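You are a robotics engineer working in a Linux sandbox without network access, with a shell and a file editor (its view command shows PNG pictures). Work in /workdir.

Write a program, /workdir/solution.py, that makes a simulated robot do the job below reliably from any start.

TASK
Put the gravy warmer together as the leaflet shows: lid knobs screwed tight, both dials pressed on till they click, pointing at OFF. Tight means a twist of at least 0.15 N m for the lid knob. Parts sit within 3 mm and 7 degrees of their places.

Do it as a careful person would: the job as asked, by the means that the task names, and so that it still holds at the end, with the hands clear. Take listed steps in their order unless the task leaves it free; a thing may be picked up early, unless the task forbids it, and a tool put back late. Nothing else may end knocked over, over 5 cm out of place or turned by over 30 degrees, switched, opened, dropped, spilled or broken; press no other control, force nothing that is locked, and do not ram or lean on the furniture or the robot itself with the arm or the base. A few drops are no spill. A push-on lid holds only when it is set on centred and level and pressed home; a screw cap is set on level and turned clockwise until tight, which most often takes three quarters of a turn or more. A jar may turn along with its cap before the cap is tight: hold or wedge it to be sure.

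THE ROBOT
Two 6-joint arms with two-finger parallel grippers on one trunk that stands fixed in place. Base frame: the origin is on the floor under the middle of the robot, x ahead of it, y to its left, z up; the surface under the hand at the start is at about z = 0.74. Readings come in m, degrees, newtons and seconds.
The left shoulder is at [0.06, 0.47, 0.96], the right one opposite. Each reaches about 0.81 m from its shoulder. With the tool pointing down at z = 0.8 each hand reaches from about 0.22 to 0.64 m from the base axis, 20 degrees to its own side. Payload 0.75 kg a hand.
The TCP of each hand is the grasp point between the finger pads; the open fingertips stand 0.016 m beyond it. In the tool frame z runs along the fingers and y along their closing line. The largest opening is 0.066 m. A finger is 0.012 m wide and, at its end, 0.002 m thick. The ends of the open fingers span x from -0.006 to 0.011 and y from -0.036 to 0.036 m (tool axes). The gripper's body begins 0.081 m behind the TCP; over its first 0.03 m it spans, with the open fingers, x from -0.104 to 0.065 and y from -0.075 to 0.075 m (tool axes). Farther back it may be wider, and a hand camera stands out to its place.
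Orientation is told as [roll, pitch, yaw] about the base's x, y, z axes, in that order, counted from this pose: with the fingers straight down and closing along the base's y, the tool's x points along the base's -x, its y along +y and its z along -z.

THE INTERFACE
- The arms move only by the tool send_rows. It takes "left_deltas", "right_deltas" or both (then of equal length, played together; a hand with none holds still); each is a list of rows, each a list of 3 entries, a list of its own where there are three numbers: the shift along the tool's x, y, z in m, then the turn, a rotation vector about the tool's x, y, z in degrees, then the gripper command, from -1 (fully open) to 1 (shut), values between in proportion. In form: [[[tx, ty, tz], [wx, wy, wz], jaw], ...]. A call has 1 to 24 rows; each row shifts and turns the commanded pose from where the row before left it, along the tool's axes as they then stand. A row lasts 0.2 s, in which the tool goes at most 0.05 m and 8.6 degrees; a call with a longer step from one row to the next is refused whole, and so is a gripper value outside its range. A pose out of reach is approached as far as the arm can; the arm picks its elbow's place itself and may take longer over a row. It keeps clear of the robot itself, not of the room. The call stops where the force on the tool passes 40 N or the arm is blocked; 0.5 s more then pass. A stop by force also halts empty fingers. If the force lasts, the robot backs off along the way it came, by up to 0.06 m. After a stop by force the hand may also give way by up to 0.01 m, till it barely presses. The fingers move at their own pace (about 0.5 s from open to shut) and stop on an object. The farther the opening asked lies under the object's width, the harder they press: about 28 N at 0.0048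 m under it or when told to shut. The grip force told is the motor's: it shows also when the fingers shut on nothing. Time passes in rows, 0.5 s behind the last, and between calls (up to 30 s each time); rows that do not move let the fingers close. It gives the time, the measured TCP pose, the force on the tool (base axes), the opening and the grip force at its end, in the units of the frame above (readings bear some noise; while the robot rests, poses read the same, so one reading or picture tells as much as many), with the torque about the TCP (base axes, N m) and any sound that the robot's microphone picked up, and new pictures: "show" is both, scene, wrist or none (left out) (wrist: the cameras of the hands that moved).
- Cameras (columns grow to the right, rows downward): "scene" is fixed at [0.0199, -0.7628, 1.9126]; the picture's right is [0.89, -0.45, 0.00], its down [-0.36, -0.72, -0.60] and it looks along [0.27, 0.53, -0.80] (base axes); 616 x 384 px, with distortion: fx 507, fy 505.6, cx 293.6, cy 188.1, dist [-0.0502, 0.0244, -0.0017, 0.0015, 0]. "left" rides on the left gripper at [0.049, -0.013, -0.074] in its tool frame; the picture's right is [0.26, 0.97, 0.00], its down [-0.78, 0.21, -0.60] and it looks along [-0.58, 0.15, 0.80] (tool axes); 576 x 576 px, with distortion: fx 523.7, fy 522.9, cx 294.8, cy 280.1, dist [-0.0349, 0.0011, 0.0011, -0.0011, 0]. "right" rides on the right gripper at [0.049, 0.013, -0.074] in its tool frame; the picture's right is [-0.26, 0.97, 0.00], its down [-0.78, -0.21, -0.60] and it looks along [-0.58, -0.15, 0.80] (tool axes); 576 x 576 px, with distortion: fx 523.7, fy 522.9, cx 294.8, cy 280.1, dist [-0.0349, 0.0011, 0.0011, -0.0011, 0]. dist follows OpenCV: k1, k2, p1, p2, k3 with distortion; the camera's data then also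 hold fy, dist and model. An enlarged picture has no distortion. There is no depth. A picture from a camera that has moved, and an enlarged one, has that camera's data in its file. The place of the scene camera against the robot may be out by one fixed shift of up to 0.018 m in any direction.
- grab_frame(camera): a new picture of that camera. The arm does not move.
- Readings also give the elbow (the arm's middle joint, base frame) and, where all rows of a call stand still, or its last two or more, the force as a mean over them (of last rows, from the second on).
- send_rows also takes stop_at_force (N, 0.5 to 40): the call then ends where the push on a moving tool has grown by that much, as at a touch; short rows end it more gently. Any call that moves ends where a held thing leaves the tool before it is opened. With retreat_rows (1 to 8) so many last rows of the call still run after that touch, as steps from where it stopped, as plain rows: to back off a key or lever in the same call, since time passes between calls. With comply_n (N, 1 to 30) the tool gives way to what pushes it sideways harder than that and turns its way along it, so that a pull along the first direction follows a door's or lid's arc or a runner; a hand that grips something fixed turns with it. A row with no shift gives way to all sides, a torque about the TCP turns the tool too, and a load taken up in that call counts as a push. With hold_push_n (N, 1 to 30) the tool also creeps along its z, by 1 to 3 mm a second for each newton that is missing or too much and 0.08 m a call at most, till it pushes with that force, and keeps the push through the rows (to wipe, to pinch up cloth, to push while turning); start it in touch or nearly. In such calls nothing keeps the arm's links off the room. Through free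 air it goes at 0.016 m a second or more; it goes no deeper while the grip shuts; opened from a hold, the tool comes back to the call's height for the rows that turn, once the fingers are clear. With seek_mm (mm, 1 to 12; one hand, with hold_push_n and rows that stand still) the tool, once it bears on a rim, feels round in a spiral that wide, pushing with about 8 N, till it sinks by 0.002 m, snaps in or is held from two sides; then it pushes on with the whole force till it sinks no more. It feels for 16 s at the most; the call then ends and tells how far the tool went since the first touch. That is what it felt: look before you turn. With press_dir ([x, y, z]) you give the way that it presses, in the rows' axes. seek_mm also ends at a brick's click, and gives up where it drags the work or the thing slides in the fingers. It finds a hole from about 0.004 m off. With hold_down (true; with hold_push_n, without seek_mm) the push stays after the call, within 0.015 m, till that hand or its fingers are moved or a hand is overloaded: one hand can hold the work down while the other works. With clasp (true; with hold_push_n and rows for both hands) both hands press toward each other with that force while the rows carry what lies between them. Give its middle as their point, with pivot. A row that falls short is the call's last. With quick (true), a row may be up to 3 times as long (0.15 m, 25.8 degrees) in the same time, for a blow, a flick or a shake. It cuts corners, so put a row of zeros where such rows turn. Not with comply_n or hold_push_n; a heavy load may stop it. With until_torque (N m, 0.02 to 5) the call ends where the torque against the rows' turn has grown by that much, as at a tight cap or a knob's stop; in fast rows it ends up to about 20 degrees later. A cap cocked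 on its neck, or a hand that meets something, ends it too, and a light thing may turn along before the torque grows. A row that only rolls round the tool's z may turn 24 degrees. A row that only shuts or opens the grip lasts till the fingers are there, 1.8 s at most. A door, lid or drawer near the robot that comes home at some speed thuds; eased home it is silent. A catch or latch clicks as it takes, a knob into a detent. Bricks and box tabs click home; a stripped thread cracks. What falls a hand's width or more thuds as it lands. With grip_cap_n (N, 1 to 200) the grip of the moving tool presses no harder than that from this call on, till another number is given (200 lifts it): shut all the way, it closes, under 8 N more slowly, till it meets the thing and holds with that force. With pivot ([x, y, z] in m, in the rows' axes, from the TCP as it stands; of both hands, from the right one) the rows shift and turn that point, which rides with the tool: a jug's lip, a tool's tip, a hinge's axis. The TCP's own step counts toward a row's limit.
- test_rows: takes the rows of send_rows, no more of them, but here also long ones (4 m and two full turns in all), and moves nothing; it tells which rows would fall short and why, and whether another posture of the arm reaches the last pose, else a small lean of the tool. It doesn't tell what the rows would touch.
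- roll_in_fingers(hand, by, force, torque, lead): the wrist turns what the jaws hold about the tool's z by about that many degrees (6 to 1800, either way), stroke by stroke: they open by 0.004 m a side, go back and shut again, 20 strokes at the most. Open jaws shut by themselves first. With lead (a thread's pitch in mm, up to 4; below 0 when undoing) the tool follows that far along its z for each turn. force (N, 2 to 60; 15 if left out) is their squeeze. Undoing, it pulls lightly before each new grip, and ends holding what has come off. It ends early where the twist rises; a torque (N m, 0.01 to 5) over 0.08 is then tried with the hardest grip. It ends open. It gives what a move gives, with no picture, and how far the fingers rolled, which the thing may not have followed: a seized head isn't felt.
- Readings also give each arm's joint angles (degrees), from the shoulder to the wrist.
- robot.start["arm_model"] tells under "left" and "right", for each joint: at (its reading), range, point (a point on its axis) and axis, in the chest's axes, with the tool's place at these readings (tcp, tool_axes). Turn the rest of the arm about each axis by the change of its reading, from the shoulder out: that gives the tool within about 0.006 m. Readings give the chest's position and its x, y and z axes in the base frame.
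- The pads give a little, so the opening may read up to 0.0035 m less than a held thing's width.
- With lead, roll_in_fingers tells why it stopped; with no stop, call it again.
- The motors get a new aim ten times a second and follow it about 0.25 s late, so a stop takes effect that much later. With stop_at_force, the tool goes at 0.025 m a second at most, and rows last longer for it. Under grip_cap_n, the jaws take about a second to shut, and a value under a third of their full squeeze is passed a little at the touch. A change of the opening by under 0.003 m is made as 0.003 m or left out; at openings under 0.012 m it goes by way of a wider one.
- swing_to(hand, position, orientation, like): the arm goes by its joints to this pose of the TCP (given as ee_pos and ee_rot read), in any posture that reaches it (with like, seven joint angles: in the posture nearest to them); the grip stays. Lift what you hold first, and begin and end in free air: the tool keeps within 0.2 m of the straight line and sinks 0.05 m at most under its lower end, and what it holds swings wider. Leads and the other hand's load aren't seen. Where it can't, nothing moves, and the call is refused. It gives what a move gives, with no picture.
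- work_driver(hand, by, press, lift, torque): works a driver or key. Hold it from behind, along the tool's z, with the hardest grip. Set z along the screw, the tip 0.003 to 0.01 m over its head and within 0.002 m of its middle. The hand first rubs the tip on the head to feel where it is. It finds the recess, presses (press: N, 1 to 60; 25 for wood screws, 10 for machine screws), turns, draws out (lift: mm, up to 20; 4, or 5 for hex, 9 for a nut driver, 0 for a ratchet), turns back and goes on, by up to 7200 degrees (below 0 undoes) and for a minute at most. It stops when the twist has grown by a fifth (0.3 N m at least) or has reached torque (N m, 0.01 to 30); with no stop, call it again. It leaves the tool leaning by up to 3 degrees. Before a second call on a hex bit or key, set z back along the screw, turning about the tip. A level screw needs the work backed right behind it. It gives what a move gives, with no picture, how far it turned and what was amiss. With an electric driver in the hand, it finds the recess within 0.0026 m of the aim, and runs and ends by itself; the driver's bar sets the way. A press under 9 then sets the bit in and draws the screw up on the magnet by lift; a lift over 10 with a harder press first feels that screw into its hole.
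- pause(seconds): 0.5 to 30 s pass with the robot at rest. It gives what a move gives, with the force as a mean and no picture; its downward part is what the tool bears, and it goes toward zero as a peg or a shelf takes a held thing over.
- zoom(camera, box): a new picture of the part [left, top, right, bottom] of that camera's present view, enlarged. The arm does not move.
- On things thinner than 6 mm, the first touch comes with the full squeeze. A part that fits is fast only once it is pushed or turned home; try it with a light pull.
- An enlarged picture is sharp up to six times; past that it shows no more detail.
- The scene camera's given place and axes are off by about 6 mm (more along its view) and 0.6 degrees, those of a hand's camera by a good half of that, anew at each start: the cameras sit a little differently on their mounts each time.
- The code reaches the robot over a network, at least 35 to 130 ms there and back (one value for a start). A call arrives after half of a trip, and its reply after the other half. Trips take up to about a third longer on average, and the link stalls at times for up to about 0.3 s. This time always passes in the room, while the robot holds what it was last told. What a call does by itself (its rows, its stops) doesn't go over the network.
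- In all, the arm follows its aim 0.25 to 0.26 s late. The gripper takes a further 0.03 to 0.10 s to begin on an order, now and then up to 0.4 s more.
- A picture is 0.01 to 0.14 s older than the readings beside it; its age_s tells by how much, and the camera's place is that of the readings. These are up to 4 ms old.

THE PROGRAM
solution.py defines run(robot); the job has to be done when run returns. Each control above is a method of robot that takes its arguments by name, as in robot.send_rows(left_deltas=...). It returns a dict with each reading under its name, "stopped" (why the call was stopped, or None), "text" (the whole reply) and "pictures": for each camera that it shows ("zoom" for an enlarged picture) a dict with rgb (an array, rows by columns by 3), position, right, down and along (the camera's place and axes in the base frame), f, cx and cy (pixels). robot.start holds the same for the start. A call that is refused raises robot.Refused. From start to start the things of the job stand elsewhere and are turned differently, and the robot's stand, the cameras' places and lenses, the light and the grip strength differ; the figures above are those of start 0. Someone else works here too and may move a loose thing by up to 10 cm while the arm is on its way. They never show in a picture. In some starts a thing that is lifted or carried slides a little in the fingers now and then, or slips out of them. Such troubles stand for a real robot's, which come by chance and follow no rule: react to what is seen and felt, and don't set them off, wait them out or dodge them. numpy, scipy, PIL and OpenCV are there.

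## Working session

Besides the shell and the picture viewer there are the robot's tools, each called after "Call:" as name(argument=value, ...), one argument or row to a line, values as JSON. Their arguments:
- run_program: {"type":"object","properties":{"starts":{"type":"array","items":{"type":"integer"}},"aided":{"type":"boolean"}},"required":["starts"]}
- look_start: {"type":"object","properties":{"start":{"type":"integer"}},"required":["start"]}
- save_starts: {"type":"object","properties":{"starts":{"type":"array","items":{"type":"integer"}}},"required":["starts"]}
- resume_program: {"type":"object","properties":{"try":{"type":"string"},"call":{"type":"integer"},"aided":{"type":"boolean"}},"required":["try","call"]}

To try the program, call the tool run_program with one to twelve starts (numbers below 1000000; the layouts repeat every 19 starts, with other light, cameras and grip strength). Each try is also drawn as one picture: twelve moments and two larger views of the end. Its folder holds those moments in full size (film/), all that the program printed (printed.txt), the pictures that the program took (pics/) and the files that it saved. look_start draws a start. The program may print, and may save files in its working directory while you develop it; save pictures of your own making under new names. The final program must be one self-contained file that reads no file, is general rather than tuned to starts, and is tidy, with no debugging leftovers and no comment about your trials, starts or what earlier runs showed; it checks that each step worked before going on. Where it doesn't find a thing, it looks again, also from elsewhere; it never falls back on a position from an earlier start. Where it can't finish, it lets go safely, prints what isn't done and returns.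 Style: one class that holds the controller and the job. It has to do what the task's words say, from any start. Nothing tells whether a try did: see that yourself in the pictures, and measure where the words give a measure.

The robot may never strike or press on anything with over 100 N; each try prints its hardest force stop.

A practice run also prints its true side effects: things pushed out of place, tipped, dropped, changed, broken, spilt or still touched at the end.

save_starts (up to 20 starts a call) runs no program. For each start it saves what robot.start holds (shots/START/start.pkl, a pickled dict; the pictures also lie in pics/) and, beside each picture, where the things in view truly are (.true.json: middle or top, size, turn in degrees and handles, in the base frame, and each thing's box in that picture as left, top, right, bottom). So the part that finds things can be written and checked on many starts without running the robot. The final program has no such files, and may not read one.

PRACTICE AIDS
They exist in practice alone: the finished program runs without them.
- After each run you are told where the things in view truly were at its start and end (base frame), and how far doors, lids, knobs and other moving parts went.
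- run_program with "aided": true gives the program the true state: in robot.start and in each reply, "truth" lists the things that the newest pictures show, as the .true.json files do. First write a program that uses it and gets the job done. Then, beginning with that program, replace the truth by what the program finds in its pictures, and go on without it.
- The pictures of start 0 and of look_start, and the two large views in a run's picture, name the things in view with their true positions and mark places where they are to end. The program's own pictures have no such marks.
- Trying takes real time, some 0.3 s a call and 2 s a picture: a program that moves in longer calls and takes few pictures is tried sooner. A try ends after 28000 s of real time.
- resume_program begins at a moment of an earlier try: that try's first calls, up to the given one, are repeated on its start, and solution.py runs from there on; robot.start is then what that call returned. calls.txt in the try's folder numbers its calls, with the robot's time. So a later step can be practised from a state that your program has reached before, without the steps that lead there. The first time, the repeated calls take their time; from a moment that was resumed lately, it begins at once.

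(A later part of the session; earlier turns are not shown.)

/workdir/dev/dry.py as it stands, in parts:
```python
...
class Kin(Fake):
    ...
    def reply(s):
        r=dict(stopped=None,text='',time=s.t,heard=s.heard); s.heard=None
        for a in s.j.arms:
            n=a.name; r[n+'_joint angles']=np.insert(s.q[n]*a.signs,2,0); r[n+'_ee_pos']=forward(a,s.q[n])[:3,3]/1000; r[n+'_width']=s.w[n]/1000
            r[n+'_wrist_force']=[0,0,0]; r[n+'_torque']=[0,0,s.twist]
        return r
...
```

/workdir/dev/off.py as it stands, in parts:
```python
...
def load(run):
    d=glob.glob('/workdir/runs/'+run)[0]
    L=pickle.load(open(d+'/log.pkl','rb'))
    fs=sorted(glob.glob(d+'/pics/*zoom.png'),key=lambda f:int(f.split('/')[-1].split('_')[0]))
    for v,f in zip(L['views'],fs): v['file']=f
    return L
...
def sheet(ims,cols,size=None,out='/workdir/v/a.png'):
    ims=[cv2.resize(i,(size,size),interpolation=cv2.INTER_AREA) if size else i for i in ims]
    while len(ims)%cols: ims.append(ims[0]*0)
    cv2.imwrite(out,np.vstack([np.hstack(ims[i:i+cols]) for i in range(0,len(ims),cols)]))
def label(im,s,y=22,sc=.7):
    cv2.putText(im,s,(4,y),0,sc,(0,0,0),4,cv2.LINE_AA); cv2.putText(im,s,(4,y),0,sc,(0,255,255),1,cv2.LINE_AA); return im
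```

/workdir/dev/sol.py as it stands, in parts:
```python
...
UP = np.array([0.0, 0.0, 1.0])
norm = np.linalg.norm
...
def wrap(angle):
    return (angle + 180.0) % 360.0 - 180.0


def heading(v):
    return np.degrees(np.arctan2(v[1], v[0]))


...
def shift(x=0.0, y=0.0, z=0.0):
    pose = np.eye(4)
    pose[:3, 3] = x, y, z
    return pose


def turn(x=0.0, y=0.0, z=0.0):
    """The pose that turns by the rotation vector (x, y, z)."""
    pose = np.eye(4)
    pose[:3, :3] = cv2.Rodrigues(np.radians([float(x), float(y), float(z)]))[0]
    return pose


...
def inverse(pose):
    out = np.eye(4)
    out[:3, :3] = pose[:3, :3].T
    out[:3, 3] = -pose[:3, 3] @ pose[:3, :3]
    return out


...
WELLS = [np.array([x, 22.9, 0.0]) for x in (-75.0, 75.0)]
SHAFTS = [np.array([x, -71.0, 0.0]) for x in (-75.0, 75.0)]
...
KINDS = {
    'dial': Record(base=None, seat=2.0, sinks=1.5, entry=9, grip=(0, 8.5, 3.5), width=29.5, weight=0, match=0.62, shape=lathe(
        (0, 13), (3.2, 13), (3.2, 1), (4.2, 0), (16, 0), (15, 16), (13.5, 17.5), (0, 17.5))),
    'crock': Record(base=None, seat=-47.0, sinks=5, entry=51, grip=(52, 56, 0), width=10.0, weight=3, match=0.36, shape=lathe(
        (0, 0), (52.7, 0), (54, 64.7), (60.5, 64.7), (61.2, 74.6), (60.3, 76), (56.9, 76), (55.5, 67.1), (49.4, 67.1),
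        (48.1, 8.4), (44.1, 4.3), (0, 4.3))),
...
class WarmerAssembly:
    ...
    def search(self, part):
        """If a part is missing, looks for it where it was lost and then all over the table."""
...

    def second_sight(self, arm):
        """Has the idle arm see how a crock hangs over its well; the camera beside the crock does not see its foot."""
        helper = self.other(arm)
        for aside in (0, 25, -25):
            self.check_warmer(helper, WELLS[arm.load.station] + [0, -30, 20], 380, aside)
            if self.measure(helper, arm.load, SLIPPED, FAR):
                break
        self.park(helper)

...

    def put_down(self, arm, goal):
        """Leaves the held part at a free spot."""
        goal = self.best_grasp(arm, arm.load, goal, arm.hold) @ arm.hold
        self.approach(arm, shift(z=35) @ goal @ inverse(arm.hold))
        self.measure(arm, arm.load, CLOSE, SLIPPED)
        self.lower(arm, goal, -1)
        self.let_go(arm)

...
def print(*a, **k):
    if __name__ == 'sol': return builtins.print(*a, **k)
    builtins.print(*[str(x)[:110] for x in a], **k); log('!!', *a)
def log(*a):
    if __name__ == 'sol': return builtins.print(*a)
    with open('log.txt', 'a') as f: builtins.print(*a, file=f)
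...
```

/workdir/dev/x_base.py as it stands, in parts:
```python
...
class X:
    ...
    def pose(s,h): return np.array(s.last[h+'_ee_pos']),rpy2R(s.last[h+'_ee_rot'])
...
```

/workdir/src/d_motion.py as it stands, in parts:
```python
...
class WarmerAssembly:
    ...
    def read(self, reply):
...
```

Call:
run_program(
  starts=[152,153,157,162,163,164,166,167,170,158,154,165],
  aided=false,
)

```text
start 152: the program ran to its end; ended at 1832 s after 1155 calls; force stops 0; side effects: none; picture: runs/026_start152/film.png
truly, at the start (base frame, m): gravy warmer middle [0.463, -0.012, 0.786], turned -16.0 degrees; red crock middle [0.565, 0.296, 0.79], turned -94.0 degrees; crock lid middle [0.352, 0.32, 0.772], turned -120.0 degrees; knob collar middle [0.574, 0.429, 0.757], turned 109.0 degrees; cream crock middle [0.555, -0.247, 0.79], turned -90.0 degrees; crock lid middle [0.402, -0.247, 0.772], turned -90.0 degrees; knob collar middle [0.62, -0.341, 0.757], turned -37.0 degrees; lid knob middle [0.497, 0.416, 0.765], turned -94.0 degrees; heat dial middle [0.385, 0.473, 0.749], turned 70.0 degrees; lid knob middle [0.509, -0.374, 0.765], turned -54.0 degrees; heat dial middle [0.42, -0.44, 0.749], turned -100.0 degrees; right crock board middle [0.48, -0.285, 0.746], turned -90.0 degrees; left crock board middle [0.492, 0.339, 0.746], turned -94.0 degrees
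truly, at the end (base frame, m): gravy warmer middle [0.462, -0.013, 0.786], turned -16.0 degrees; red crock middle [0.397, 0.031, 0.808], turned -158.0 degrees; crock lid middle [0.397, 0.031, 0.858], turned 62.0 degrees; knob collar middle [0.54, -0.009, 0.865], turned -45.0 degrees; cream crock middle [0.539, -0.01, 0.808], turned -39.0 degrees; crock lid middle [0.54, -0.01, 0.858], turned 57.0 degrees; knob collar middle [0.397, 0.032, 0.865], turned 133.0 degrees; lid knob middle [0.397, 0.031, 0.883], turned 36.0 degrees; heat dial middle [0.371, -0.06, 0.831], turned -17.0 degrees; lid knob middle [0.54, -0.01, 0.883], turned -147.0 degrees; heat dial middle [0.515, -0.101, 0.831], turned -16.0 degrees; blue napkin middle [0.496, -0.59, 0.759], its own corners [[0.532, -0.485, 0.741], [0.586, -0.597, 0.741], [0.407, -0.671, 0.742], [0.48, -0.6, 0.784]], 24% lying open; left crock board middle [0.492, 0.339, 0.746], turned -94.0 degrees; right crock board middle [0.48, -0.285, 0.746], turned -90.0 degrees
The gravy warmer is put together.

start 153: the program ran to its end; ended at 1813 s after 1193 calls; force stops 0; side effects: none; picture: runs/026_start153/film.png
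truly, at the start (base frame, m): gravy warmer middle [0.467, 0.042, 0.786], turned -92.0 degrees; red crock middle [0.647, 0.386, 0.786], turned -10.0 degrees; crock lid middle [0.39, 0.286, 0.772], turned -89.0 degrees; knob collar middle [0.541, 0.404, 0.757], turned -89.0 degrees; cream crock middle [0.549, -0.257, 0.79], turned -93.0 degrees; crock lid middle [0.357, -0.298, 0.772], turned -159.0 degrees; knob collar middle [0.602, -0.385, 0.757], turned -111.0 degrees; lid knob middle [0.486, 0.412, 0.765], turned 71.0 degrees; heat dial middle [0.328, 0.417, 0.761], turned 134.0 degrees; lid knob middle [0.494, -0.409, 0.765], turned -83.0 degrees; heat dial middle [0.465, -0.468, 0.749], turned -40.0 degrees; left crock board middle [0.468, 0.325, 0.746], turned -89.0 degrees; right crock board middle [0.485, -0.331, 0.746], turned -83.0 degrees
truly, at the end (base frame, m): gravy warmer middle [0.467, 0.042, 0.786], turned -92.0 degrees; red crock middle [0.494, 0.115, 0.808], turned -97.0 degrees; crock lid middle [0.495, 0.116, 0.858], turned 107.0 degrees; knob collar middle [0.495, 0.115, 0.865], turned 33.0 degrees; cream crock middle [0.488, -0.034, 0.808], turned -103.0 degrees; crock lid middle [0.488, -0.033, 0.858], turned 117.0 degrees; knob collar middle [0.488, -0.034, 0.865], turned 105.0 degrees; lid knob middle [0.495, 0.116, 0.883], turned 135.0 degrees; heat dial middle [0.4, 0.119, 0.831], turned -92.0 degrees; lid knob middle [0.488, -0.033, 0.883], turned -166.0 degrees; heat dial middle [0.394, -0.031, 0.831], turned -93.0 degrees; blue napkin middle [0.496, -0.59, 0.759], its own corners [[0.532, -0.485, 0.741], [0.586, -0.597, 0.741], [0.407, -0.671, 0.742], [0.48, -0.6, 0.784]], 24% lying open; right crock board middle [0.485, -0.331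, 0.746], turned -83.0 degrees; left crock board middle [0.468, 0.325, 0.746], turned -89.0 degrees
The gravy warmer is put together.

start 157: the program ran to its end; ended at 1736 s after 1140 calls; force stops 0; side effects: none; picture: runs/026_start157/film.png
truly, at the start (base frame, m): gravy warmer middle [0.495, 0.035, 0.786], turned -93.0 degrees; red crock middle [0.596, 0.3, 0.79], turned -89.0 degrees; crock lid middle [0.443, 0.297, 0.772], turned -89.0 degrees; knob collar middle [0.608, 0.398, 0.757], turned 27.0 degrees; cream crock middle [0.577, -0.217, 0.79], turned -91.0 degrees; crock lid middle [0.378, -0.257, 0.772], turned 25.0 degrees; knob collar middle [0.467, -0.162, 0.757], turned -96.0 degrees; lid knob middle [0.55, 0.411, 0.765], turned 45.0 degrees; heat dial middle [0.408, 0.419, 0.761], turned -41.0 degrees; lid knob middle [0.569, -0.433, 0.753], turned 12.0 degrees; heat dial middle [0.392, -0.373, 0.756], turned 60.0 degrees; left crock board middle [0.521, 0.337, 0.746], turned -89.0 degrees; right crock board middle [0.502, -0.254, 0.746], turned -91.0 degrees
truly, at the end (base frame, m): gravy warmer middle [0.495, 0.035, 0.786], turned -92.0 degrees; red crock middle [0.523, 0.109, 0.808], turned -105.0 degrees; crock lid middle [0.523, 0.109, 0.858], turned 121.0 degrees; knob collar middle [0.523, 0.109, 0.865], turned 157.0 degrees; cream crock middle [0.516, -0.042, 0.808], turned -99.0 degrees; crock lid middle [0.516, -0.041, 0.858], turned -93.0 degrees; knob collar middle [0.516, -0.042, 0.865], turned 46.0 degrees; lid knob middle [0.523, 0.109, 0.883], turned 135.0 degrees; heat dial middle [0.428, 0.113, 0.831], turned -92.0 degrees; lid knob middle [0.516, -0.041, 0.883], turned -95.0 degrees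; heat dial middle [0.422, -0.037, 0.831], turned -91.0 degrees; left crock board middle [0.521, 0.337, 0.746], turned -89.0 degrees; blue napkin middle [0.546, -0.59, 0.759], its own corners [[0.582, -0.485, 0.741], [0.636, -0.597, 0.741], [0.457, -0.671, 0.742], [0.53, -0.6, 0.784]], 24% lying open; right crock board middle [0.502, -0.254, 0.746], turned -91.0 degrees
The gravy warmer is put together.

start 162: the program ran to its end; ended at 1833 s after 1172 calls; force stops 0; side effects: none; picture: runs/026_start162/film.png
truly, at the start (base frame, m): gravy warmer middle [0.426, -0.04, 0.786], turned -94.0 degrees; red crock middle [0.593, 0.255, 0.788], turned 88.0 degrees; crock lid middle [0.365, 0.233, 0.772], turned 100.0 degrees; knob collar middle [0.524, 0.372, 0.757], turned 106.0 degrees; cream crock middle [0.491, -0.302, 0.79], turned -92.0 degrees; crock lid middle [0.307, -0.3, 0.772], turned 158.0 degrees; knob collar middle [0.571, -0.17, 0.745], turned -84.0 degrees; lid knob middle [0.43, 0.353, 0.765], turned -90.0 degrees; heat dial middle [0.257, 0.401, 0.755], turned 146.0 degrees; lid knob middle [0.454, -0.409, 0.765], turned -44.0 degrees; heat dial middle [0.409, -0.496, 0.749], turned 114.0 degrees; right crock board middle [0.414, -0.337, 0.746], turned -92.0 degrees; left crock board middle [0.43, 0.275, 0.746], turned -90.0 degrees
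truly, at the end (base frame, m): gravy warmer middle [0.426, -0.04, 0.786], turned -94.0 degrees; red crock middle [0.456, 0.033, 0.808], turned 37.0 degrees; crock lid middle [0.457, 0.032, 0.858], turned -23.0 degrees; knob collar middle [0.456, 0.032, 0.865], turned -46.0 degrees; cream crock middle [0.444, -0.116, 0.808], turned -100.0 degrees; crock lid middle [0.445, -0.117, 0.858], turned -127.0 degrees; knob collar middle [0.445, -0.116, 0.865], turned -11.0 degrees; lid knob middle [0.457, 0.032, 0.883], turned -18.0 degrees; lid knob middle [0.445, -0.117, 0.883], turned 161.0 degrees; heat dial middle [0.351, -0.11, 0.831], turned -94.0 degrees; right crock board middle [0.414, -0.337, 0.746], turned -92.0 degrees; blue napkin middle [0.446, -0.64, 0.759], its own corners [[0.482, -0.535, 0.741], [0.536, -0.647, 0.741], [0.357, -0.721, 0.742], [0.43, -0.65, 0.784]], 24% lying open; left crock board middle [0.43, 0.275, 0.746], turned -90.0 degrees
The gravy warmer is put together.

start 163: the program ran to its end; ended at 1946 s after 1305 calls; force stops 0; side effects: none; picture: runs/026_start163/film.png
truly, at the start (base frame, m): gravy warmer middle [0.555, 0.023, 0.786], turned -91.0 degrees; red crock middle [0.594, 0.293, 0.79], turned -92.0 degrees; crock lid middle [0.425, 0.312, 0.772], turned 102.0 degrees; knob collar middle [0.617, 0.418, 0.757], turned 73.0 degrees; cream crock middle [0.602, -0.215, 0.79], turned 10.0 degrees; crock lid middle [0.396, -0.238, 0.772], turned -94.0 degrees; knob collar middle [0.575, -0.464, 0.745], turned -139.0 degrees; lid knob middle [0.537, 0.398, 0.765], turned 0.0 degrees; heat dial middle [0.46, 0.407, 0.761], turned 75.0 degrees; lid knob middle [0.518, -0.417, 0.753], turned 85.0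 degrees; heat dial middle [0.41, -0.354, 0.761], turned 41.0 degrees; right crock board middle [0.53, -0.285, 0.746], turned -90.0 degrees; blue napkin middle [0.546, -0.59, 0.759], its own corners [[0.582, -0.485, 0.741], [0.636, -0.597, 0.741], [0.457, -0.671, 0.742], [0.53, -0.6, 0.784]], 24% lying open
truly, at the end (base frame, m): gravy warmer middle [0.555, 0.023, 0.786], turned -91.0 degrees; red crock middle [0.58, 0.098, 0.808], turned -100.0 degrees; crock lid middle [0.58, 0.097, 0.858], turned -26.0 degrees; knob collar middle [0.581, 0.096, 0.865], turned -164.0 degrees; cream crock middle [0.578, -0.052, 0.808], turned -38.0 degrees; crock lid middle [0.578, -0.051, 0.858], turned 160.0 degrees; knob collar middle [0.579, -0.051, 0.865], turned 147.0 degrees; lid knob middle [0.58, 0.097, 0.883], turned -159.0 degrees; heat dial middle [0.486, 0.099, 0.831], turned -90.0 degrees; lid knob middle [0.578, -0.051, 0.883], turned 10.0 degrees; heat dial middle [0.484, -0.051, 0.831], turned -89.0 degrees; blue napkin middle [0.546, -0.59, 0.759], its own corners [[0.582, -0.485, 0.741], [0.636, -0.597, 0.741], [0.457, -0.671, 0.742], [0.53, -0.6, 0.784]], 24% lying open; left crock board middle [0.52, 0.334, 0.746], turned -92.0 degrees; right crock board middle [0.53, -0.285, 0.746], turned -90.0 degrees
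Setback: the dial is not at the fingers.
Setback: the dial is not where it was.
The gravy warmer is put together.

start 164: the program ran to its end; ended at 1740 s after 1095 calls; force stops 0; side effects: none; picture: runs/026_start164/film.png
truly, at the start (base frame, m): gravy warmer middle [0.417, -0.013, 0.786], turned -83.0 degrees; red crock middle [0.564, 0.341, 0.786], turned 46.0 degrees; crock lid middle [0.311, 0.244, 0.772], turned -88.0 degrees; cream crock middle [0.452, -0.282, 0.79], turned -91.0 degrees; crock lid middle [0.299, -0.28, 0.772], turned -91.0 degrees; knob collar middle [0.331, -0.472, 0.745], turned -176.0 degrees; lid knob middle [0.386, 0.362, 0.765], turned -88.0 degrees; heat dial middle [0.325, 0.402, 0.756], turned -9.0 degrees; lid knob middle [0.48, -0.48, 0.753], turned -173.0 degrees; heat dial middle [0.317, -0.393, 0.761], turned 44.0 degrees; left crock board middle [0.388, 0.284, 0.746], turned -88.0 degrees; right crock board middle [0.377, -0.319, 0.746], turned -91.0 degrees; warmer leaflet middle [0.688, -0.049, 0.873], turned -80.0 degrees
truly, at the end (base frame, m): gravy warmer middle [0.417, -0.013, 0.786], turned -83.0 degrees; red crock middle [0.433, 0.065, 0.808], turned 1.0 degrees; crock lid middle [0.433, 0.063, 0.858], turned 126.0 degrees; knob collar middle [0.433, 0.063, 0.865], turned -80.0 degrees; cream crock middle [0.449, -0.084, 0.808], turned -131.0 degrees; crock lid middle [0.451, -0.084, 0.858], turned -121.0 degrees; knob collar middle [0.451, -0.084, 0.865], turned -43.0 degrees; lid knob middle [0.433, 0.063, 0.883], turned 84.0 degrees; heat dial middle [0.338, 0.052, 0.831], turned -84.0 degrees; lid knob middle [0.451, -0.084, 0.883], turned -45.0 degrees; heat dial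 middle [0.357, -0.097, 0.831], turned -84.0 degrees; right crock board middle [0.377, -0.319, 0.746], turned -91.0 degrees; blue napkin middle [0.396, -0.64, 0.759], its own corners [[0.432, -0.535, 0.741], [0.486, -0.647, 0.741], [0.307, -0.721, 0.742], [0.38, -0.65, 0.784]], 24% lying open; left crock board middle [0.388, 0.284, 0.746], turned -88.0 degrees
The gravy warmer is put together.

start 166: the program ran to its end; ended at 2035 s after 1304 calls; force stops 0; side effects: none; picture: runs/026_start166/film.png
truly, at the start (base frame, m): gravy warmer middle [0.557, 0.067, 0.786], turned -110.0 degrees; red crock middle [0.609, 0.338, 0.79], turned -89.0 degrees; crock lid middle [0.448, 0.348, 0.772], turned -87.0 degrees; knob collar middle [0.606, 0.435, 0.757], turned 96.0 degrees; cream crock middle [0.611, -0.226, 0.79], turned -90.0 degrees; crock lid middle [0.405, -0.231, 0.772], turned 119.0 degrees; knob collar middle [0.466, -0.351, 0.757], turned -13.0 degrees; lid knob middle [0.52, 0.467, 0.765], turned -87.0 degrees; heat dial middle [0.375, 0.485, 0.761], turned 148.0 degrees; lid knob middle [0.496, -0.41, 0.753], turned 176.0 degrees; heat dial middle [0.417, -0.357, 0.761], turned 134.0 degrees; left crock board middle [0.524, 0.389, 0.746], turned -87.0 degrees; right crock board middle [0.536, -0.264, 0.746], turned -90.0 degrees
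truly, at the end (base frame, m): gravy warmer middle [0.557, 0.067, 0.786], turned -109.0 degrees; red crock middle [0.605, 0.13, 0.808], turned -117.0 degrees; crock lid middle [0.605, 0.13, 0.858], turned 143.0 degrees; cream crock middle [0.555, -0.013, 0.808], turned -141.0 degrees; crock lid middle [0.555, -0.011, 0.858], turned 34.0 degrees; knob collar middle [0.555, -0.011, 0.865], turned -119.0 degrees; lid knob middle [0.555, -0.011, 0.883], turned 68.0 degrees; left crock board middle [0.524, 0.389, 0.746], turned -87.0 degrees; blue napkin middle [0.546, -0.54, 0.759], its own corners [[0.582, -0.435, 0.741], [0.636, -0.547, 0.741], [0.457, -0.621, 0.742], [0.53, -0.55, 0.784]], 24% lying open; right crock board middle [0.536, -0.264, 0.746], turned -90.0 degrees
The gravy warmer is put together.

start 167: the program ran to its end; ended at 1867 s after 1139 calls; force stops 0; side effects: none; picture: runs/026_start167/film.png
truly, at the start (base frame, m): gravy warmer middle [0.485, 0.004, 0.786], turned 168.0 degrees; red crock middle [0.542, 0.253, 0.79], turned -16.0 degrees; crock lid middle [0.345, 0.32, 0.772], turned -158.0 degrees; knob collar middle [0.559, 0.403, 0.757], turned -104.0 degrees; cream crock middle [0.572, -0.236, 0.79], turned 92.0 degrees; crock lid middle [0.343, -0.283, 0.772], turned 30.0 degrees; knob collar middle [0.562, -0.33, 0.757], turned -150.0 degrees; lid knob middle [0.486, 0.421, 0.765], turned -104.0 degrees; heat dial middle [0.37, 0.493, 0.756], turned 165.0 degrees; lid knob middle [0.448, -0.438, 0.753], turned -3.0 degrees; heat dial middle [0.392, -0.432, 0.756], turned 160.0 degrees; right crock board middle [0.49, -0.312, 0.746], turned -90.0 degrees; left crock board middle [0.467, 0.345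, 0.746], turned -104.0 degrees
truly, at the end (base frame, m): gravy warmer middle [0.485, 0.004, 0.786], turned 168.0 degrees; red crock middle [0.553, -0.035, 0.808], turned -94.0 degrees; crock lid middle [0.407, -0.004, 0.858], turned 62.0 degrees; knob collar middle [0.407, -0.005, 0.865], turned 66.0 degrees; cream crock middle [0.406, -0.004, 0.808], turned 78.0 degrees; crock lid middle [0.554, -0.035, 0.858], turned -80.0 degrees; knob collar middle [0.554, -0.035, 0.865], turned 118.0 degrees; lid knob middle [0.407, -0.004, 0.883], turned 67.0 degrees; heat dial middle [0.573, 0.057, 0.831], turned 167.0 degrees; lid knob middle [0.554, -0.035, 0.883], turned -51.0 degrees; heat dial middle [0.426, 0.089, 0.831], turned 169.0 degrees; left crock board middle [0.467, 0.345, 0.746], turned -104.0 degrees; blue napkin middle [0.496, -0.59, 0.759], its own corners [[0.532, -0.485, 0.741], [0.586, -0.597, 0.741], [0.407, -0.671, 0.742], [0.48, -0.6, 0.784]], 24% lying open; right crock board middle [0.49, -0.312, 0.746], turned -90.0 degrees
The gravy warmer is put together.

start 170: the program ran to its end; ended at 1980 s after 1274 calls; force stops 0; side effects: none; picture: runs/026_start170/film.png
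truly, at the start (base frame, m): gravy warmer middle [0.483, 0.015, 0.786], turned -172.0 degrees; red crock middle [0.563, 0.25, 0.79], turned 82.0 degrees; crock lid middle [0.39, 0.25, 0.772], turned -91.0 degrees; knob collar middle [0.546, 0.363, 0.757], turned -91.0 degrees; cream crock middle [0.559, -0.291, 0.79], turned -91.0 degrees; crock lid middle [0.406, -0.29, 0.772], turned -91.0 degrees; knob collar middle [0.547, -0.495, 0.745], turned 164.0 degrees; lid knob middle [0.465, 0.356, 0.765], turned 117.0 degrees; heat dial middle [0.309, 0.371, 0.755], turned 47.0 degrees; lid knob middle [0.479, -0.494, 0.753], turned 109.0 degrees; heat dial middle [0.353, -0.479, 0.749], turned 48.0 degrees; right crock board middle [0.484, -0.328, 0.746], turned -91.0 degrees; left crock board middle [0.469, 0.286, 0.746], turned -91.0 degrees; blue napkin middle [0.496, -0.64, 0.759], its own corners [[0.532, -0.535, 0.741], [0.586, -0.647, 0.741], [0.407, -0.721, 0.742], [0.48, -0.65, 0.784]], 24% lying open
truly, at the end (base frame, m): gravy warmer middle [0.483, 0.014, 0.786], turned -172.0 degrees; red crock middle [0.561, 0.001, 0.808], turned 6.0 degrees; crock lid middle [0.562, 0.002, 0.858], turned 21.0 degrees; knob collar middle [0.562, 0.001, 0.865], turned 138.0 degrees; cream crock middle [0.412, -0.019, 0.808], turned -71.0 degrees; crock lid middle [0.412, -0.02, 0.858], turned 163.0 degrees; lid knob middle [0.412, -0.02, 0.883], turned -60.0 degrees; heat dial middle [0.548, 0.094, 0.831], turned -172.0 degrees; lid knob middle [0.562, 0.002, 0.883], turned 100.0 degrees; heat dial middle [0.399, 0.074, 0.831], turned -172.0 degrees; right crock board middle [0.484, -0.328, 0.746], turned -91.0 degrees; blue napkin middle [0.496, -0.64, 0.759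], its own corners [[0.532, -0.535, 0.741], [0.586, -0.647, 0.741], [0.407, -0.721, 0.742], [0.48, -0.65, 0.784]], 24% lying open; left crock board middle [0.469, 0.286, 0.746], turned -91.0 degrees
The gravy warmer is put together.

start 158: the program ran to its end; ended at 1932 s after 1311 calls; force stops 0; side effects: none; picture: runs/026_start158/film.png
truly, at the start (base frame, m): gravy warmer middle [0.523, -0.066, 0.786], turned 13.0 degrees; red crock middle [0.598, 0.243, 0.79], turned -94.0 degrees; crock lid middle [0.446, 0.175, 0.772], turned 19.0 degrees; knob collar middle [0.62, 0.344, 0.757], turned 61.0 degrees; cream crock middle [0.605, -0.297, 0.79], turned -90.0 degrees; crock lid middle [0.452, -0.297, 0.772], turned -90.0 degrees; knob collar middle [0.729, -0.355, 0.745], turned -165.0 degrees; lid knob middle [0.558, 0.362, 0.765], turned 173.0 degrees; heat dial middle [0.424, 0.3, 0.761], turned -77.0 degrees; lid knob middle [0.62, -0.477, 0.753], turned -159.0 degrees; heat dial middle [0.426, -0.438, 0.761], turned -52.0 degrees; left crock board middle [0.526, 0.286, 0.746], turned -94.0 degrees; right crock board middle [0.53, -0.335, 0.746], turned -90.0 degrees
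truly, at the end (base frame, m): gravy warmer middle [0.523, -0.066, 0.786], turned 13.0 degrees; red crock middle [0.445, -0.059, 0.808], turned -101.0 degrees; crock lid middle [0.593, -0.026, 0.858], turned -81.0 degrees; knob collar middle [0.444, -0.059, 0.865], turned -173.0 degrees; cream crock middle [0.591, -0.027, 0.808], turned -126.0 degrees; crock lid middle [0.444, -0.059, 0.858], turned 93.0 degrees; knob collar middle [0.593, -0.027, 0.865], turned 102.0 degrees; lid knob middle [0.444, -0.059, 0.883], turned 15.0 degrees; heat dial middle [0.465, -0.151, 0.831], turned 12.0 degrees; lid knob middle [0.593, -0.026, 0.883], turned 138.0 degrees; heat dial middle [0.611, -0.118, 0.831], turned 13.0 degrees; right crock board middle [0.53, -0.335, 0.746], turned -90.0 degrees; left crock board middle [0.526, 0.286, 0.746], turned -94.0 degrees; blue napkin middle [0.546, -0.64, 0.759], its own corners [[0.582, -0.534, 0.741], [0.636, -0.647, 0.741], [0.458, -0.721, 0.742], [0.53, -0.65, 0.784]], 24% lying open
Setback: the dial is not at the fingers.
Setback: the dial is not where it was.
The gravy warmer is put together.

start 154: the program ran to its end; ended at 2114 s after 1346 calls; force stops 0; side effects: none; picture: runs/026_start154/film.png
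truly, at the start (base frame, m): gravy warmer middle [0.524, 0.02, 0.786], turned -172.0 degrees; red crock middle [0.607, 0.287, 0.79], turned -95.0 degrees; crock lid middle [0.409, 0.315, 0.772], turned 159.0 degrees; knob collar middle [0.594, 0.417, 0.757], turned -23.0 degrees; cream crock middle [0.699, -0.342, 0.787], turned 98.0 degrees; crock lid middle [0.446, -0.301, 0.772], turned 174.0 degrees; knob collar middle [0.595, -0.248, 0.757], turned 30.0 degrees; lid knob middle [0.542, 0.409, 0.765], turned -95.0 degrees; heat dial middle [0.448, 0.458, 0.756], turned 135.0 degrees; lid knob middle [0.571, -0.387, 0.765], turned -15.0 degrees; heat dial middle [0.478, -0.444, 0.755], turned -78.0 degrees; left crock board middle [0.535, 0.331, 0.746], turned -95.0 degrees
truly, at the end (base frame, m): gravy warmer middle [0.523, 0.02, 0.786], turned -172.0 degrees; red crock middle [0.601, 0.007, 0.808], turned -170.0 degrees; crock lid middle [0.602, 0.008, 0.858], turned -39.0 degrees; knob collar middle [0.602, 0.008, 0.865], turned -98.0 degrees; cream crock middle [0.451, -0.015, 0.808], turned 97.0 degrees; crock lid middle [0.452, -0.015, 0.858], turned 62.0 degrees; knob collar middle [0.451, -0.015, 0.865], turned -131.0 degrees; lid knob middle [0.602, 0.008, 0.883], turned 148.0 degrees; heat dial middle [0.588, 0.1, 0.831], turned -170.0 degrees; lid knob middle [0.452, -0.015, 0.883], turned -128.0 degrees; blue napkin middle [0.546, -0.59, 0.759], its own corners [[0.582, -0.485, 0.741], [0.636, -0.597, 0.741], [0.457, -0.671, 0.742], [0.53, -0.6, 0.784]], 24% lying open; right crock board middle [0.523, -0.32, 0.746], turned -87.0 degrees; left crock board middle [0.535, 0.331, 0.746], turned -95.0 degrees
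The gravy warmer is put together.

start 165: the program ran to its end; ended at 1926 s after 1199 calls; force stops 0; side effects: none; picture: runs/026_start165/film.png
truly, at the start (base frame, m): gravy warmer middle [0.443, 0.02, 0.786], turned -89.0 degrees; red crock middle [0.596, 0.308, 0.788], turned -176.0 degrees; crock lid middle [0.352, 0.287, 0.772], turned -90.0 degrees; knob collar middle [0.496, 0.417, 0.757], turned 127.0 degrees; cream crock middle [0.593, -0.303, 0.786], turned 6.0 degrees; crock lid middle [0.336, -0.241, 0.772], turned -88.0 degrees; knob collar middle [0.31, -0.451, 0.745], turned -16.0 degrees; lid knob middle [0.425, 0.422, 0.765], turned 88.0 degrees; heat dial middle [0.303, 0.417, 0.761], turned 12.0 degrees; lid knob middle [0.436, -0.398, 0.757], turned 2.0 degrees; heat dial middle [0.247, -0.345, 0.755], turned -79.0 degrees; left crock board middle [0.43, 0.325, 0.746], turned -90.0 degrees; right crock board middle [0.416, -0.276, 0.746], turned -88.0 degrees; warmer leaflet middle [0.74, -0.008, 0.873], turned -89.0 degrees
truly, at the end (base frame, m): gravy warmer middle [0.444, 0.02, 0.786], turned -89.0 degrees; red crock middle [0.467, 0.095, 0.808], turned 136.0 degrees; crock lid middle [0.467, 0.095, 0.858], turned 122.0 degrees; knob collar middle [0.467, 0.095, 0.865], turned -111.0 degrees; cream crock middle [0.467, -0.054, 0.808], turned 27.0 degrees; crock lid middle [0.468, -0.054, 0.858], turned 61.0 degrees; knob collar middle [0.468, -0.054, 0.865], turned 5.0 degrees; lid knob middle [0.467, 0.095, 0.883], turned 146.0 degrees; heat dial middle [0.373, 0.094, 0.831], turned -90.0 degrees; lid knob middle [0.468, -0.054, 0.883], turned -37.0 degrees; heat dial middle [0.375, -0.056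, 0.831], turned -89.0 degrees; blue napkin middle [0.446, -0.59, 0.759], its own corners [[0.482, -0.485, 0.741], [0.536, -0.597, 0.741], [0.357, -0.671, 0.742], [0.43, -0.6, 0.784]], 24% lying open; left crock board middle [0.43, 0.325, 0.746], turned -90.0 degrees; right crock board middle [0.416, -0.276, 0.746], turned -88.0 degrees
Setback: the dial is not at the fingers.
Setback: the dial is not where it was.
The gravy warmer is put together.
```

```bash
cd /workdir && ls runs/026_start166 && cat runs/026_start166/printed.txt | head -3 && for s in 152 153 154 157 158 162 163 164 165 166 167 170; do f=runs/026_start$s/log.txt; echo "$s snaps $(grep -c 'HEARD snap' $f) other $(grep HEARD $f | grep -vc snap) centre $(grep -c '> centre' $f) FAIL $(grep -c FAIL $f) tw: $(grep -E 'push 1[04] twist|> start_thread' $f | sed -E 's/.*twist (-?[0-9.]+).*/\1/; s/.*start_thread.*/|/; s/0\././' | tr '\n' ' ')"; done
```

```text
calls.txt
film
film.png
log.pkl
log.txt
pics
printed.txt
solution.py
The gravy warmer is put together.
152 snaps 2 other 0 centre 2 FAIL 0 tw: | .45 .32 .35 .39 .37 .41 .36 .36 .37 .39 .40 .29 .44 .36 .34 .60 .67 .64 | .15 .13 .06 .15 .14 .13 .21 .18 .18 .23 .49 .64 .50 
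153 snaps 2 other 0 centre 2 FAIL 0 tw: | .32 .04 .33 .26 .24 .29 .31 .25 .24 .25 .28 .27 .56 .58 .58 | .17 .24 .31 .30 .29 .30 .26 .27 .23 .32 .28 .52 .64 .62 
154 snaps 2 other 0 centre 3 FAIL 0 tw: | .36 .34 .33 .33 .39 .33 .37 .39 .34 .32 .35 .37 .36 .40 .26 .37 .35 .36 .35 .33 .32 .31 .35 .34 .40 .35 .41 .37 .59 .66 .58 | .22 .23 .15 .23 -.00 .25 .23 .23 .21 .27 .23 .46 .56 .55 
157 snaps 2 other 0 centre 2 FAIL 0 tw: | .30 .22 .22 .26 .23 .23 .26 .26 .26 .29 .33 .32 .20 .26 .26 .49 .55 .55 | .27 .24 .20 .26 .29 .19 .23 .30 .26 .23 .25 .58 .55 .61 
158 snaps 2 other 0 centre 3 FAIL 2 tw: | .34 .35 .35 .38 .36 .40 .39 .31 .42 .32 .42 .36 .40 .39 .37 .40 .38 .37 .36 .41 .35 .33 .35 .59 .70 .61 | .34 .32 .24 .28 .32 .29 .31 .29 .29 .34 .59 .63 .65 
162 snaps 2 other 0 centre 2 FAIL 0 tw: | .19 .19 .23 .22 .25 .21 .25 .25 -.07 .17 .21 .60 .59 .59 | .25 .24 .26 .25 .23 -.13 .24 .18 .24 .27 .47 .60 .62 
163 snaps 2 other 0 centre 2 FAIL 4 tw: | .28 .26 .33 .29 .11 .28 .27 .32 .33 .32 .32 .38 .30 .34 .31 .31 .32 .52 .47 .55 | .25 .24 .28 .24 .32 .25 .12 .25 .21 .26 .24 .27 .27 .30 .18 .52 .69 .60 
164 snaps 2 other 0 centre 2 FAIL 0 tw: | .18 .25 .25 .25 .27 .14 .27 .27 .26 .30 .35 .54 .58 .62 | .26 .27 .22 .20 .17 .22 .20 .18 .24 .22 .56 .61 .56 
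165 snaps 2 other 0 centre 2 FAIL 2 tw: | .23 .09 .19 -.12 .26 .26 .27 .22 .27 .21 .63 .61 .54 | .25 .30 .30 .22 .30 .29 .20 .25 .25 .32 .54 .68 .69 
166 snaps 2 other 0 centre 1 FAIL 0 tw: | .20 .24 .28 .22 .27 .31 .23 .29 .27 .29 .24 .25 .26 .26 .28 .34 .19 .24 .30 .30 .55 .55 .37 .42 .33 .50 .57 .57 | .20 .19 .26 .16 .17 .22 .24 .21 .28 .25 .17 .25 .22 .25 .18 .47 .57 .54 
167 snaps 2 other 0 centre 1 FAIL 0 tw: | .24 .26 .29 .22 .29 .28 .26 .28 .28 .27 .27 .28 .15 .24 .28 .30 .26 .54 .60 .55 | .25 .23 .24 .23 .28 .19 .28 .24 .22 .27 .26 .49 .53 .54 
170 snaps 2 other 0 centre 3 FAIL 0 tw: | .29 .33 .34 .28 .25 .26 .26 .30 .23 .31 .24 .28 .24 .28 .23 .28 .29 .27 .26 .37 .63 .67 .62 | .19 .12 .23 .26 .27 .27 .17 .27 .21 .21 .24 .43 .52 .58 
```

View /workdir/runs/026_start166/film.png

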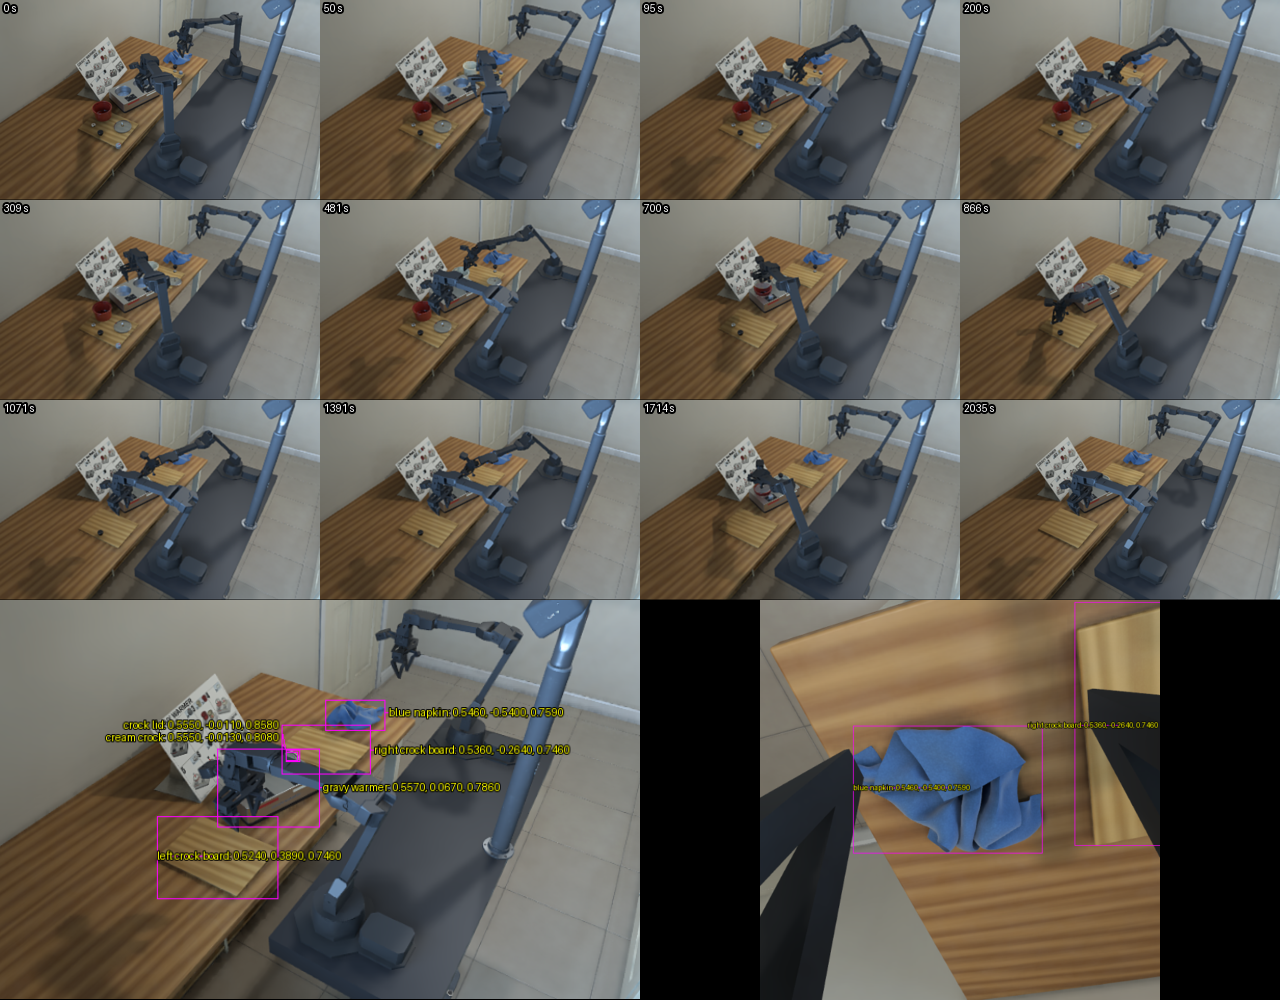

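```bash
cd /workdir/dev && cat > last.py <<'E'
from off import *
ims=[]
for s in sys.argv[1:]:
    L=load(sorted(glob.glob('/workdir/runs/*_start'+s))[-1].split('/')[-1]); V=L['views']
    W=shift(*L['state'][24:27])@turn(z=L['state'][27])
    pick={}
    for i,d in enumerate(V[:-1]):
        if d['tag'].endswith('inspect') and not d['fits'] and V[i+1]['fits']:
            f=V[i+1]['fits'][0]; pick[f[0],(inverse(W)@f[1])[0,3]>0]=d
    ims+=[label(cv2.imread(d['file'])[::-1,::-1].copy(),'%s #%d'%(s,d['n']),30,1.1) for k,d in sorted(pick.items(),key=lambda x:x[0])]
    print(s,' '.join('%s%s%s'%(p.kind[:2],(inverse(W)@p.pose)[:3,3]-(SHAFTS if p.kind=='dial' else WELLS)[p.station]-UP*(KINDS[p.kind].seat-KINDS[p.kind].sinks),'%.0f'%wrap(L['state'][27]-heading(p.pose[:3,0])) if p.kind=='dial' else '') for p in L['parts']))
sheet(ims,4,330)
E
python3 last.py 166 162 170 154
```

```text
166 di[-0.3  0.  -0.3]1 di[-0.3 -0.3 -0.8]0 cr[-0.4  1.2  0.2] cr[0.5 0.6 0.3] li[-0.5  0.   0.2] li[-0.3  0.1 -0.5] co[-0.2  0.5 -0.4] co[-0.5  0.3 -0.7] kn[-0.4  1.3 -1. ] kn[-1.5  1.  -1.4]
162 di[ 0.  -0.1 -0.1]1 di[-0.1 -0.2 -0.4]-0 cr[ 0.7  0.7 -0.1] cr[-0.3 -0.8  0.4] li[0.2 0.2 0.1] li[ 0.1 -0.2  0. ] co[ 0.2  0.3 -0.4] co[-0.5 -0.1 -0.5] kn[ 0.8  1.4 -1.3] kn[-0.5  0.8 -1.3]
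170 di[ 0.2 -0.4  0. ]-0 di[-0.  -0.  -0.5]-0 cr[-0.8  0.3 -0.2] cr[-0.4 -0.1  0.5] li[-0.8 -1.2 -0.4] li[-0.1  0.3 -0.3] co[-1.4 -0.4 -0.9] co[-0.4  0.6 -0.6] kn[-1.1  0.1 -1.1] kn[-1.8 -0.2 -1.3]
154 di[ 0.  -0.5  0.3]-1 di[ 0.1 -0.1 -1.1]-0 cr[-0.3  0.3 -0.2] cr[1.3 0.4 0.5] li[-0.5 -1.1 -0.2] li[ 1.4  0.5 -0.2] co[-1.6 -0.9 -0.9] co[ 1.6  0.2 -0.6] kn[-1.6 -0.2 -1.4] kn[ 0.4  0.3 -1. ]
```

View /workdir/v/a.png

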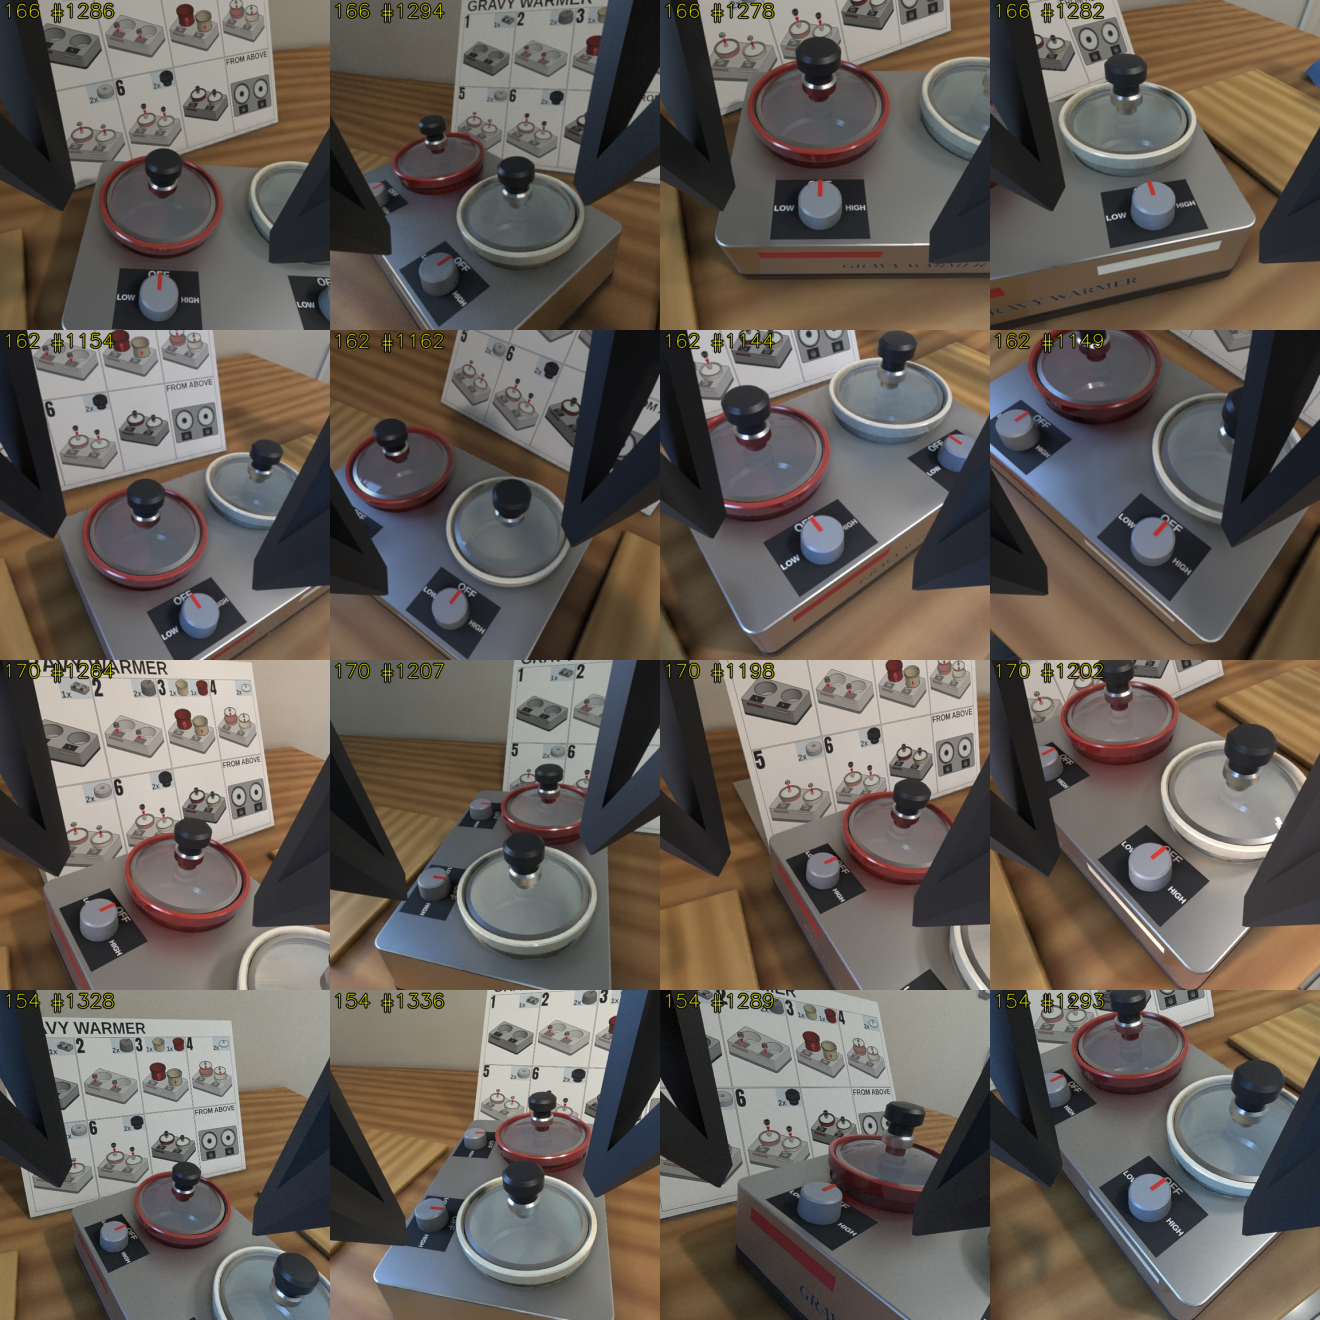

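```bash
cd /workdir/dev && cat > near.py <<'E'
from off import *
import re
for r in sorted(glob.glob('/workdir/runs/'+sys.argv[1]+'_*')):
    L=pickle.load(open(r+'/log.pkl','rb')); T=open(r+'/log.txt').read().split('\n')
    def tag(n):
        t=[l for l in T if re.match(r'\d+ +>',l) and int(l.split()[0])<n]; return t[-1].split()[2] if t else ''
    F=sorted(((max(norm(e[a+'_wrist_force']) for a in('left','right')),e['n']) for e in L['log'] if 'left_wrist_force' in e),reverse=True)
    f={}
    for v,n in F[:30]: f.setdefault(tag(n),'%d#%d'%(v,n))
    S=[(int(m[2]),int(m[1])) for l in T for m in [re.match(r'(\d+) +settle (\d+)',l)] if m]
    M=[(m[2],float(m[3]),int(m[1])) for l in T for m in [re.match(r'(\d+) +m (\w+) ([\d.]+)/\d+  d',l)] if m]
    weak=['%s%.2f#%d'%(k[:2],v,n) for k,v,n in M if v<KINDS[k].match*1.03]
    places=''.join(re.sub(r'.*(> place|base|second_sight|put_down).*',lambda m:{'> place':' P','base':'.','second_sight':':','put_down':' D'}[m[1]],l) for l in T if re.search('> place| base |second_sight|put_down',l))
    pushes=[T[i+1].split()[2] for i,l in enumerate(T) if 'HEARD snap' in l]
    print(r[-3:],list(f.items())[:3],'settle',sorted(S)[-2:],'weak',weak[:5],places,pushes,'learnF',sum('learn False' in l for l in T))
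E
python3 near.py 026; cd ..; grep -A7 "not at the fingers" runs/026*/log.txt | grep "identify\|FAIL" | sed -E 's/\[ +/[/g; s/ +\]/]/g; s/([^0-9 ]|\.[0-9]) +/\1 /g' | cut -c15-130
```

```text
152 [('start_thread', '23#899'), ('inspect', '23#901'), ('wind', '23#739')] settle [(4, 842), (6, 1109)] weak []  P. P. P: P: P. P. P. P. P. P. ['14', '14'] learnF 2
153 [('press_home', '27#289'), ('start_thread', '24#901'), ('notice', '24#95')] settle [(6, 1116), (6, 1130)] weak []  P. P. P: P: P. P. P. P. P. P. ['19', '19'] learnF 1
154 [('press_home', '31#280'), ('place', '25#566'), ('wind', '24#939')] settle [(4, 1251), (5, 386)] weak ['li0.51#434']  P. P. P: P: P. P. P. P. P. P. ['14', '19'] learnF 1
157 [('press_home', '28#191'), ('start_thread', '23#886'), ('wind', '22#931')] settle [(5, 1094), (7, 815)] weak []  P.. P. P: P: P. P. P. P. P. P. ['19', '19'] learnF 1
158 [('place', '25#160'), ('wind', '24#850'), ('press_home', '23#231')] settle [(5, 1196), (5, 1283)] weak []  P. P. P: P: P. P. P. P. P. P. ['24', '14'] learnF 1
162 [('put_down', '35#163'), ('press_home', '26#317'), ('pick', '23#111')] settle [(6, 460), (7, 845)] weak []  D D P. P. P: P: P. P. P. P. P. P. ['19', '19'] learnF 2
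163 [('press_home', '28#242'), ('wind', '25#1149'), ('start_thread', '22#965')] settle [(6, 757), (7, 889)] weak []  P. P. P: P: P. P. P. P. P. P. ['19', '19'] learnF 2
164 [('press_home', '27#186'), ('start_thread', '25#850'), ('inspect', '23#854')] settle [(5, 1038), (6, 594)] weak []  P. P. P: P: P. P. P. P. P. P. ['19', '14'] learnF 2
165 [('inspect', '25#944'), ('wind', '24#828'), ('notice', '24#95')] settle [(6, 787), (6, 1133)] weak []  D P. P. P: P: P. P. P. P. D P. P. ['14', '14'] learnF 2
166 [('start_thread', '25#648'), ('notice', '24#92'), ('wind', '24#913')] settle [(4, 1246), (6, 336)] weak ['di0.63#136']  P. P. P: P: P. P. D P. P. P. P. ['14', '14'] learnF 1
167 [('recover', '24#1135'), ('wind', '24#676'), ('notice', '22#95')] settle [(4, 980), (5, 1093)] weak []  P. P. P: P: P. P. P. P. P. P. ['14', '14'] learnF 1
170 [('press_home', '33#250'), ('place', '25#283'), ('wind', '25#857')] settle [(4, 391), (4, 676)] weak ['li0.50#383']  P. P. P: P: P. P. P. P. D P. P. ['19', '24'] learnF 1
```

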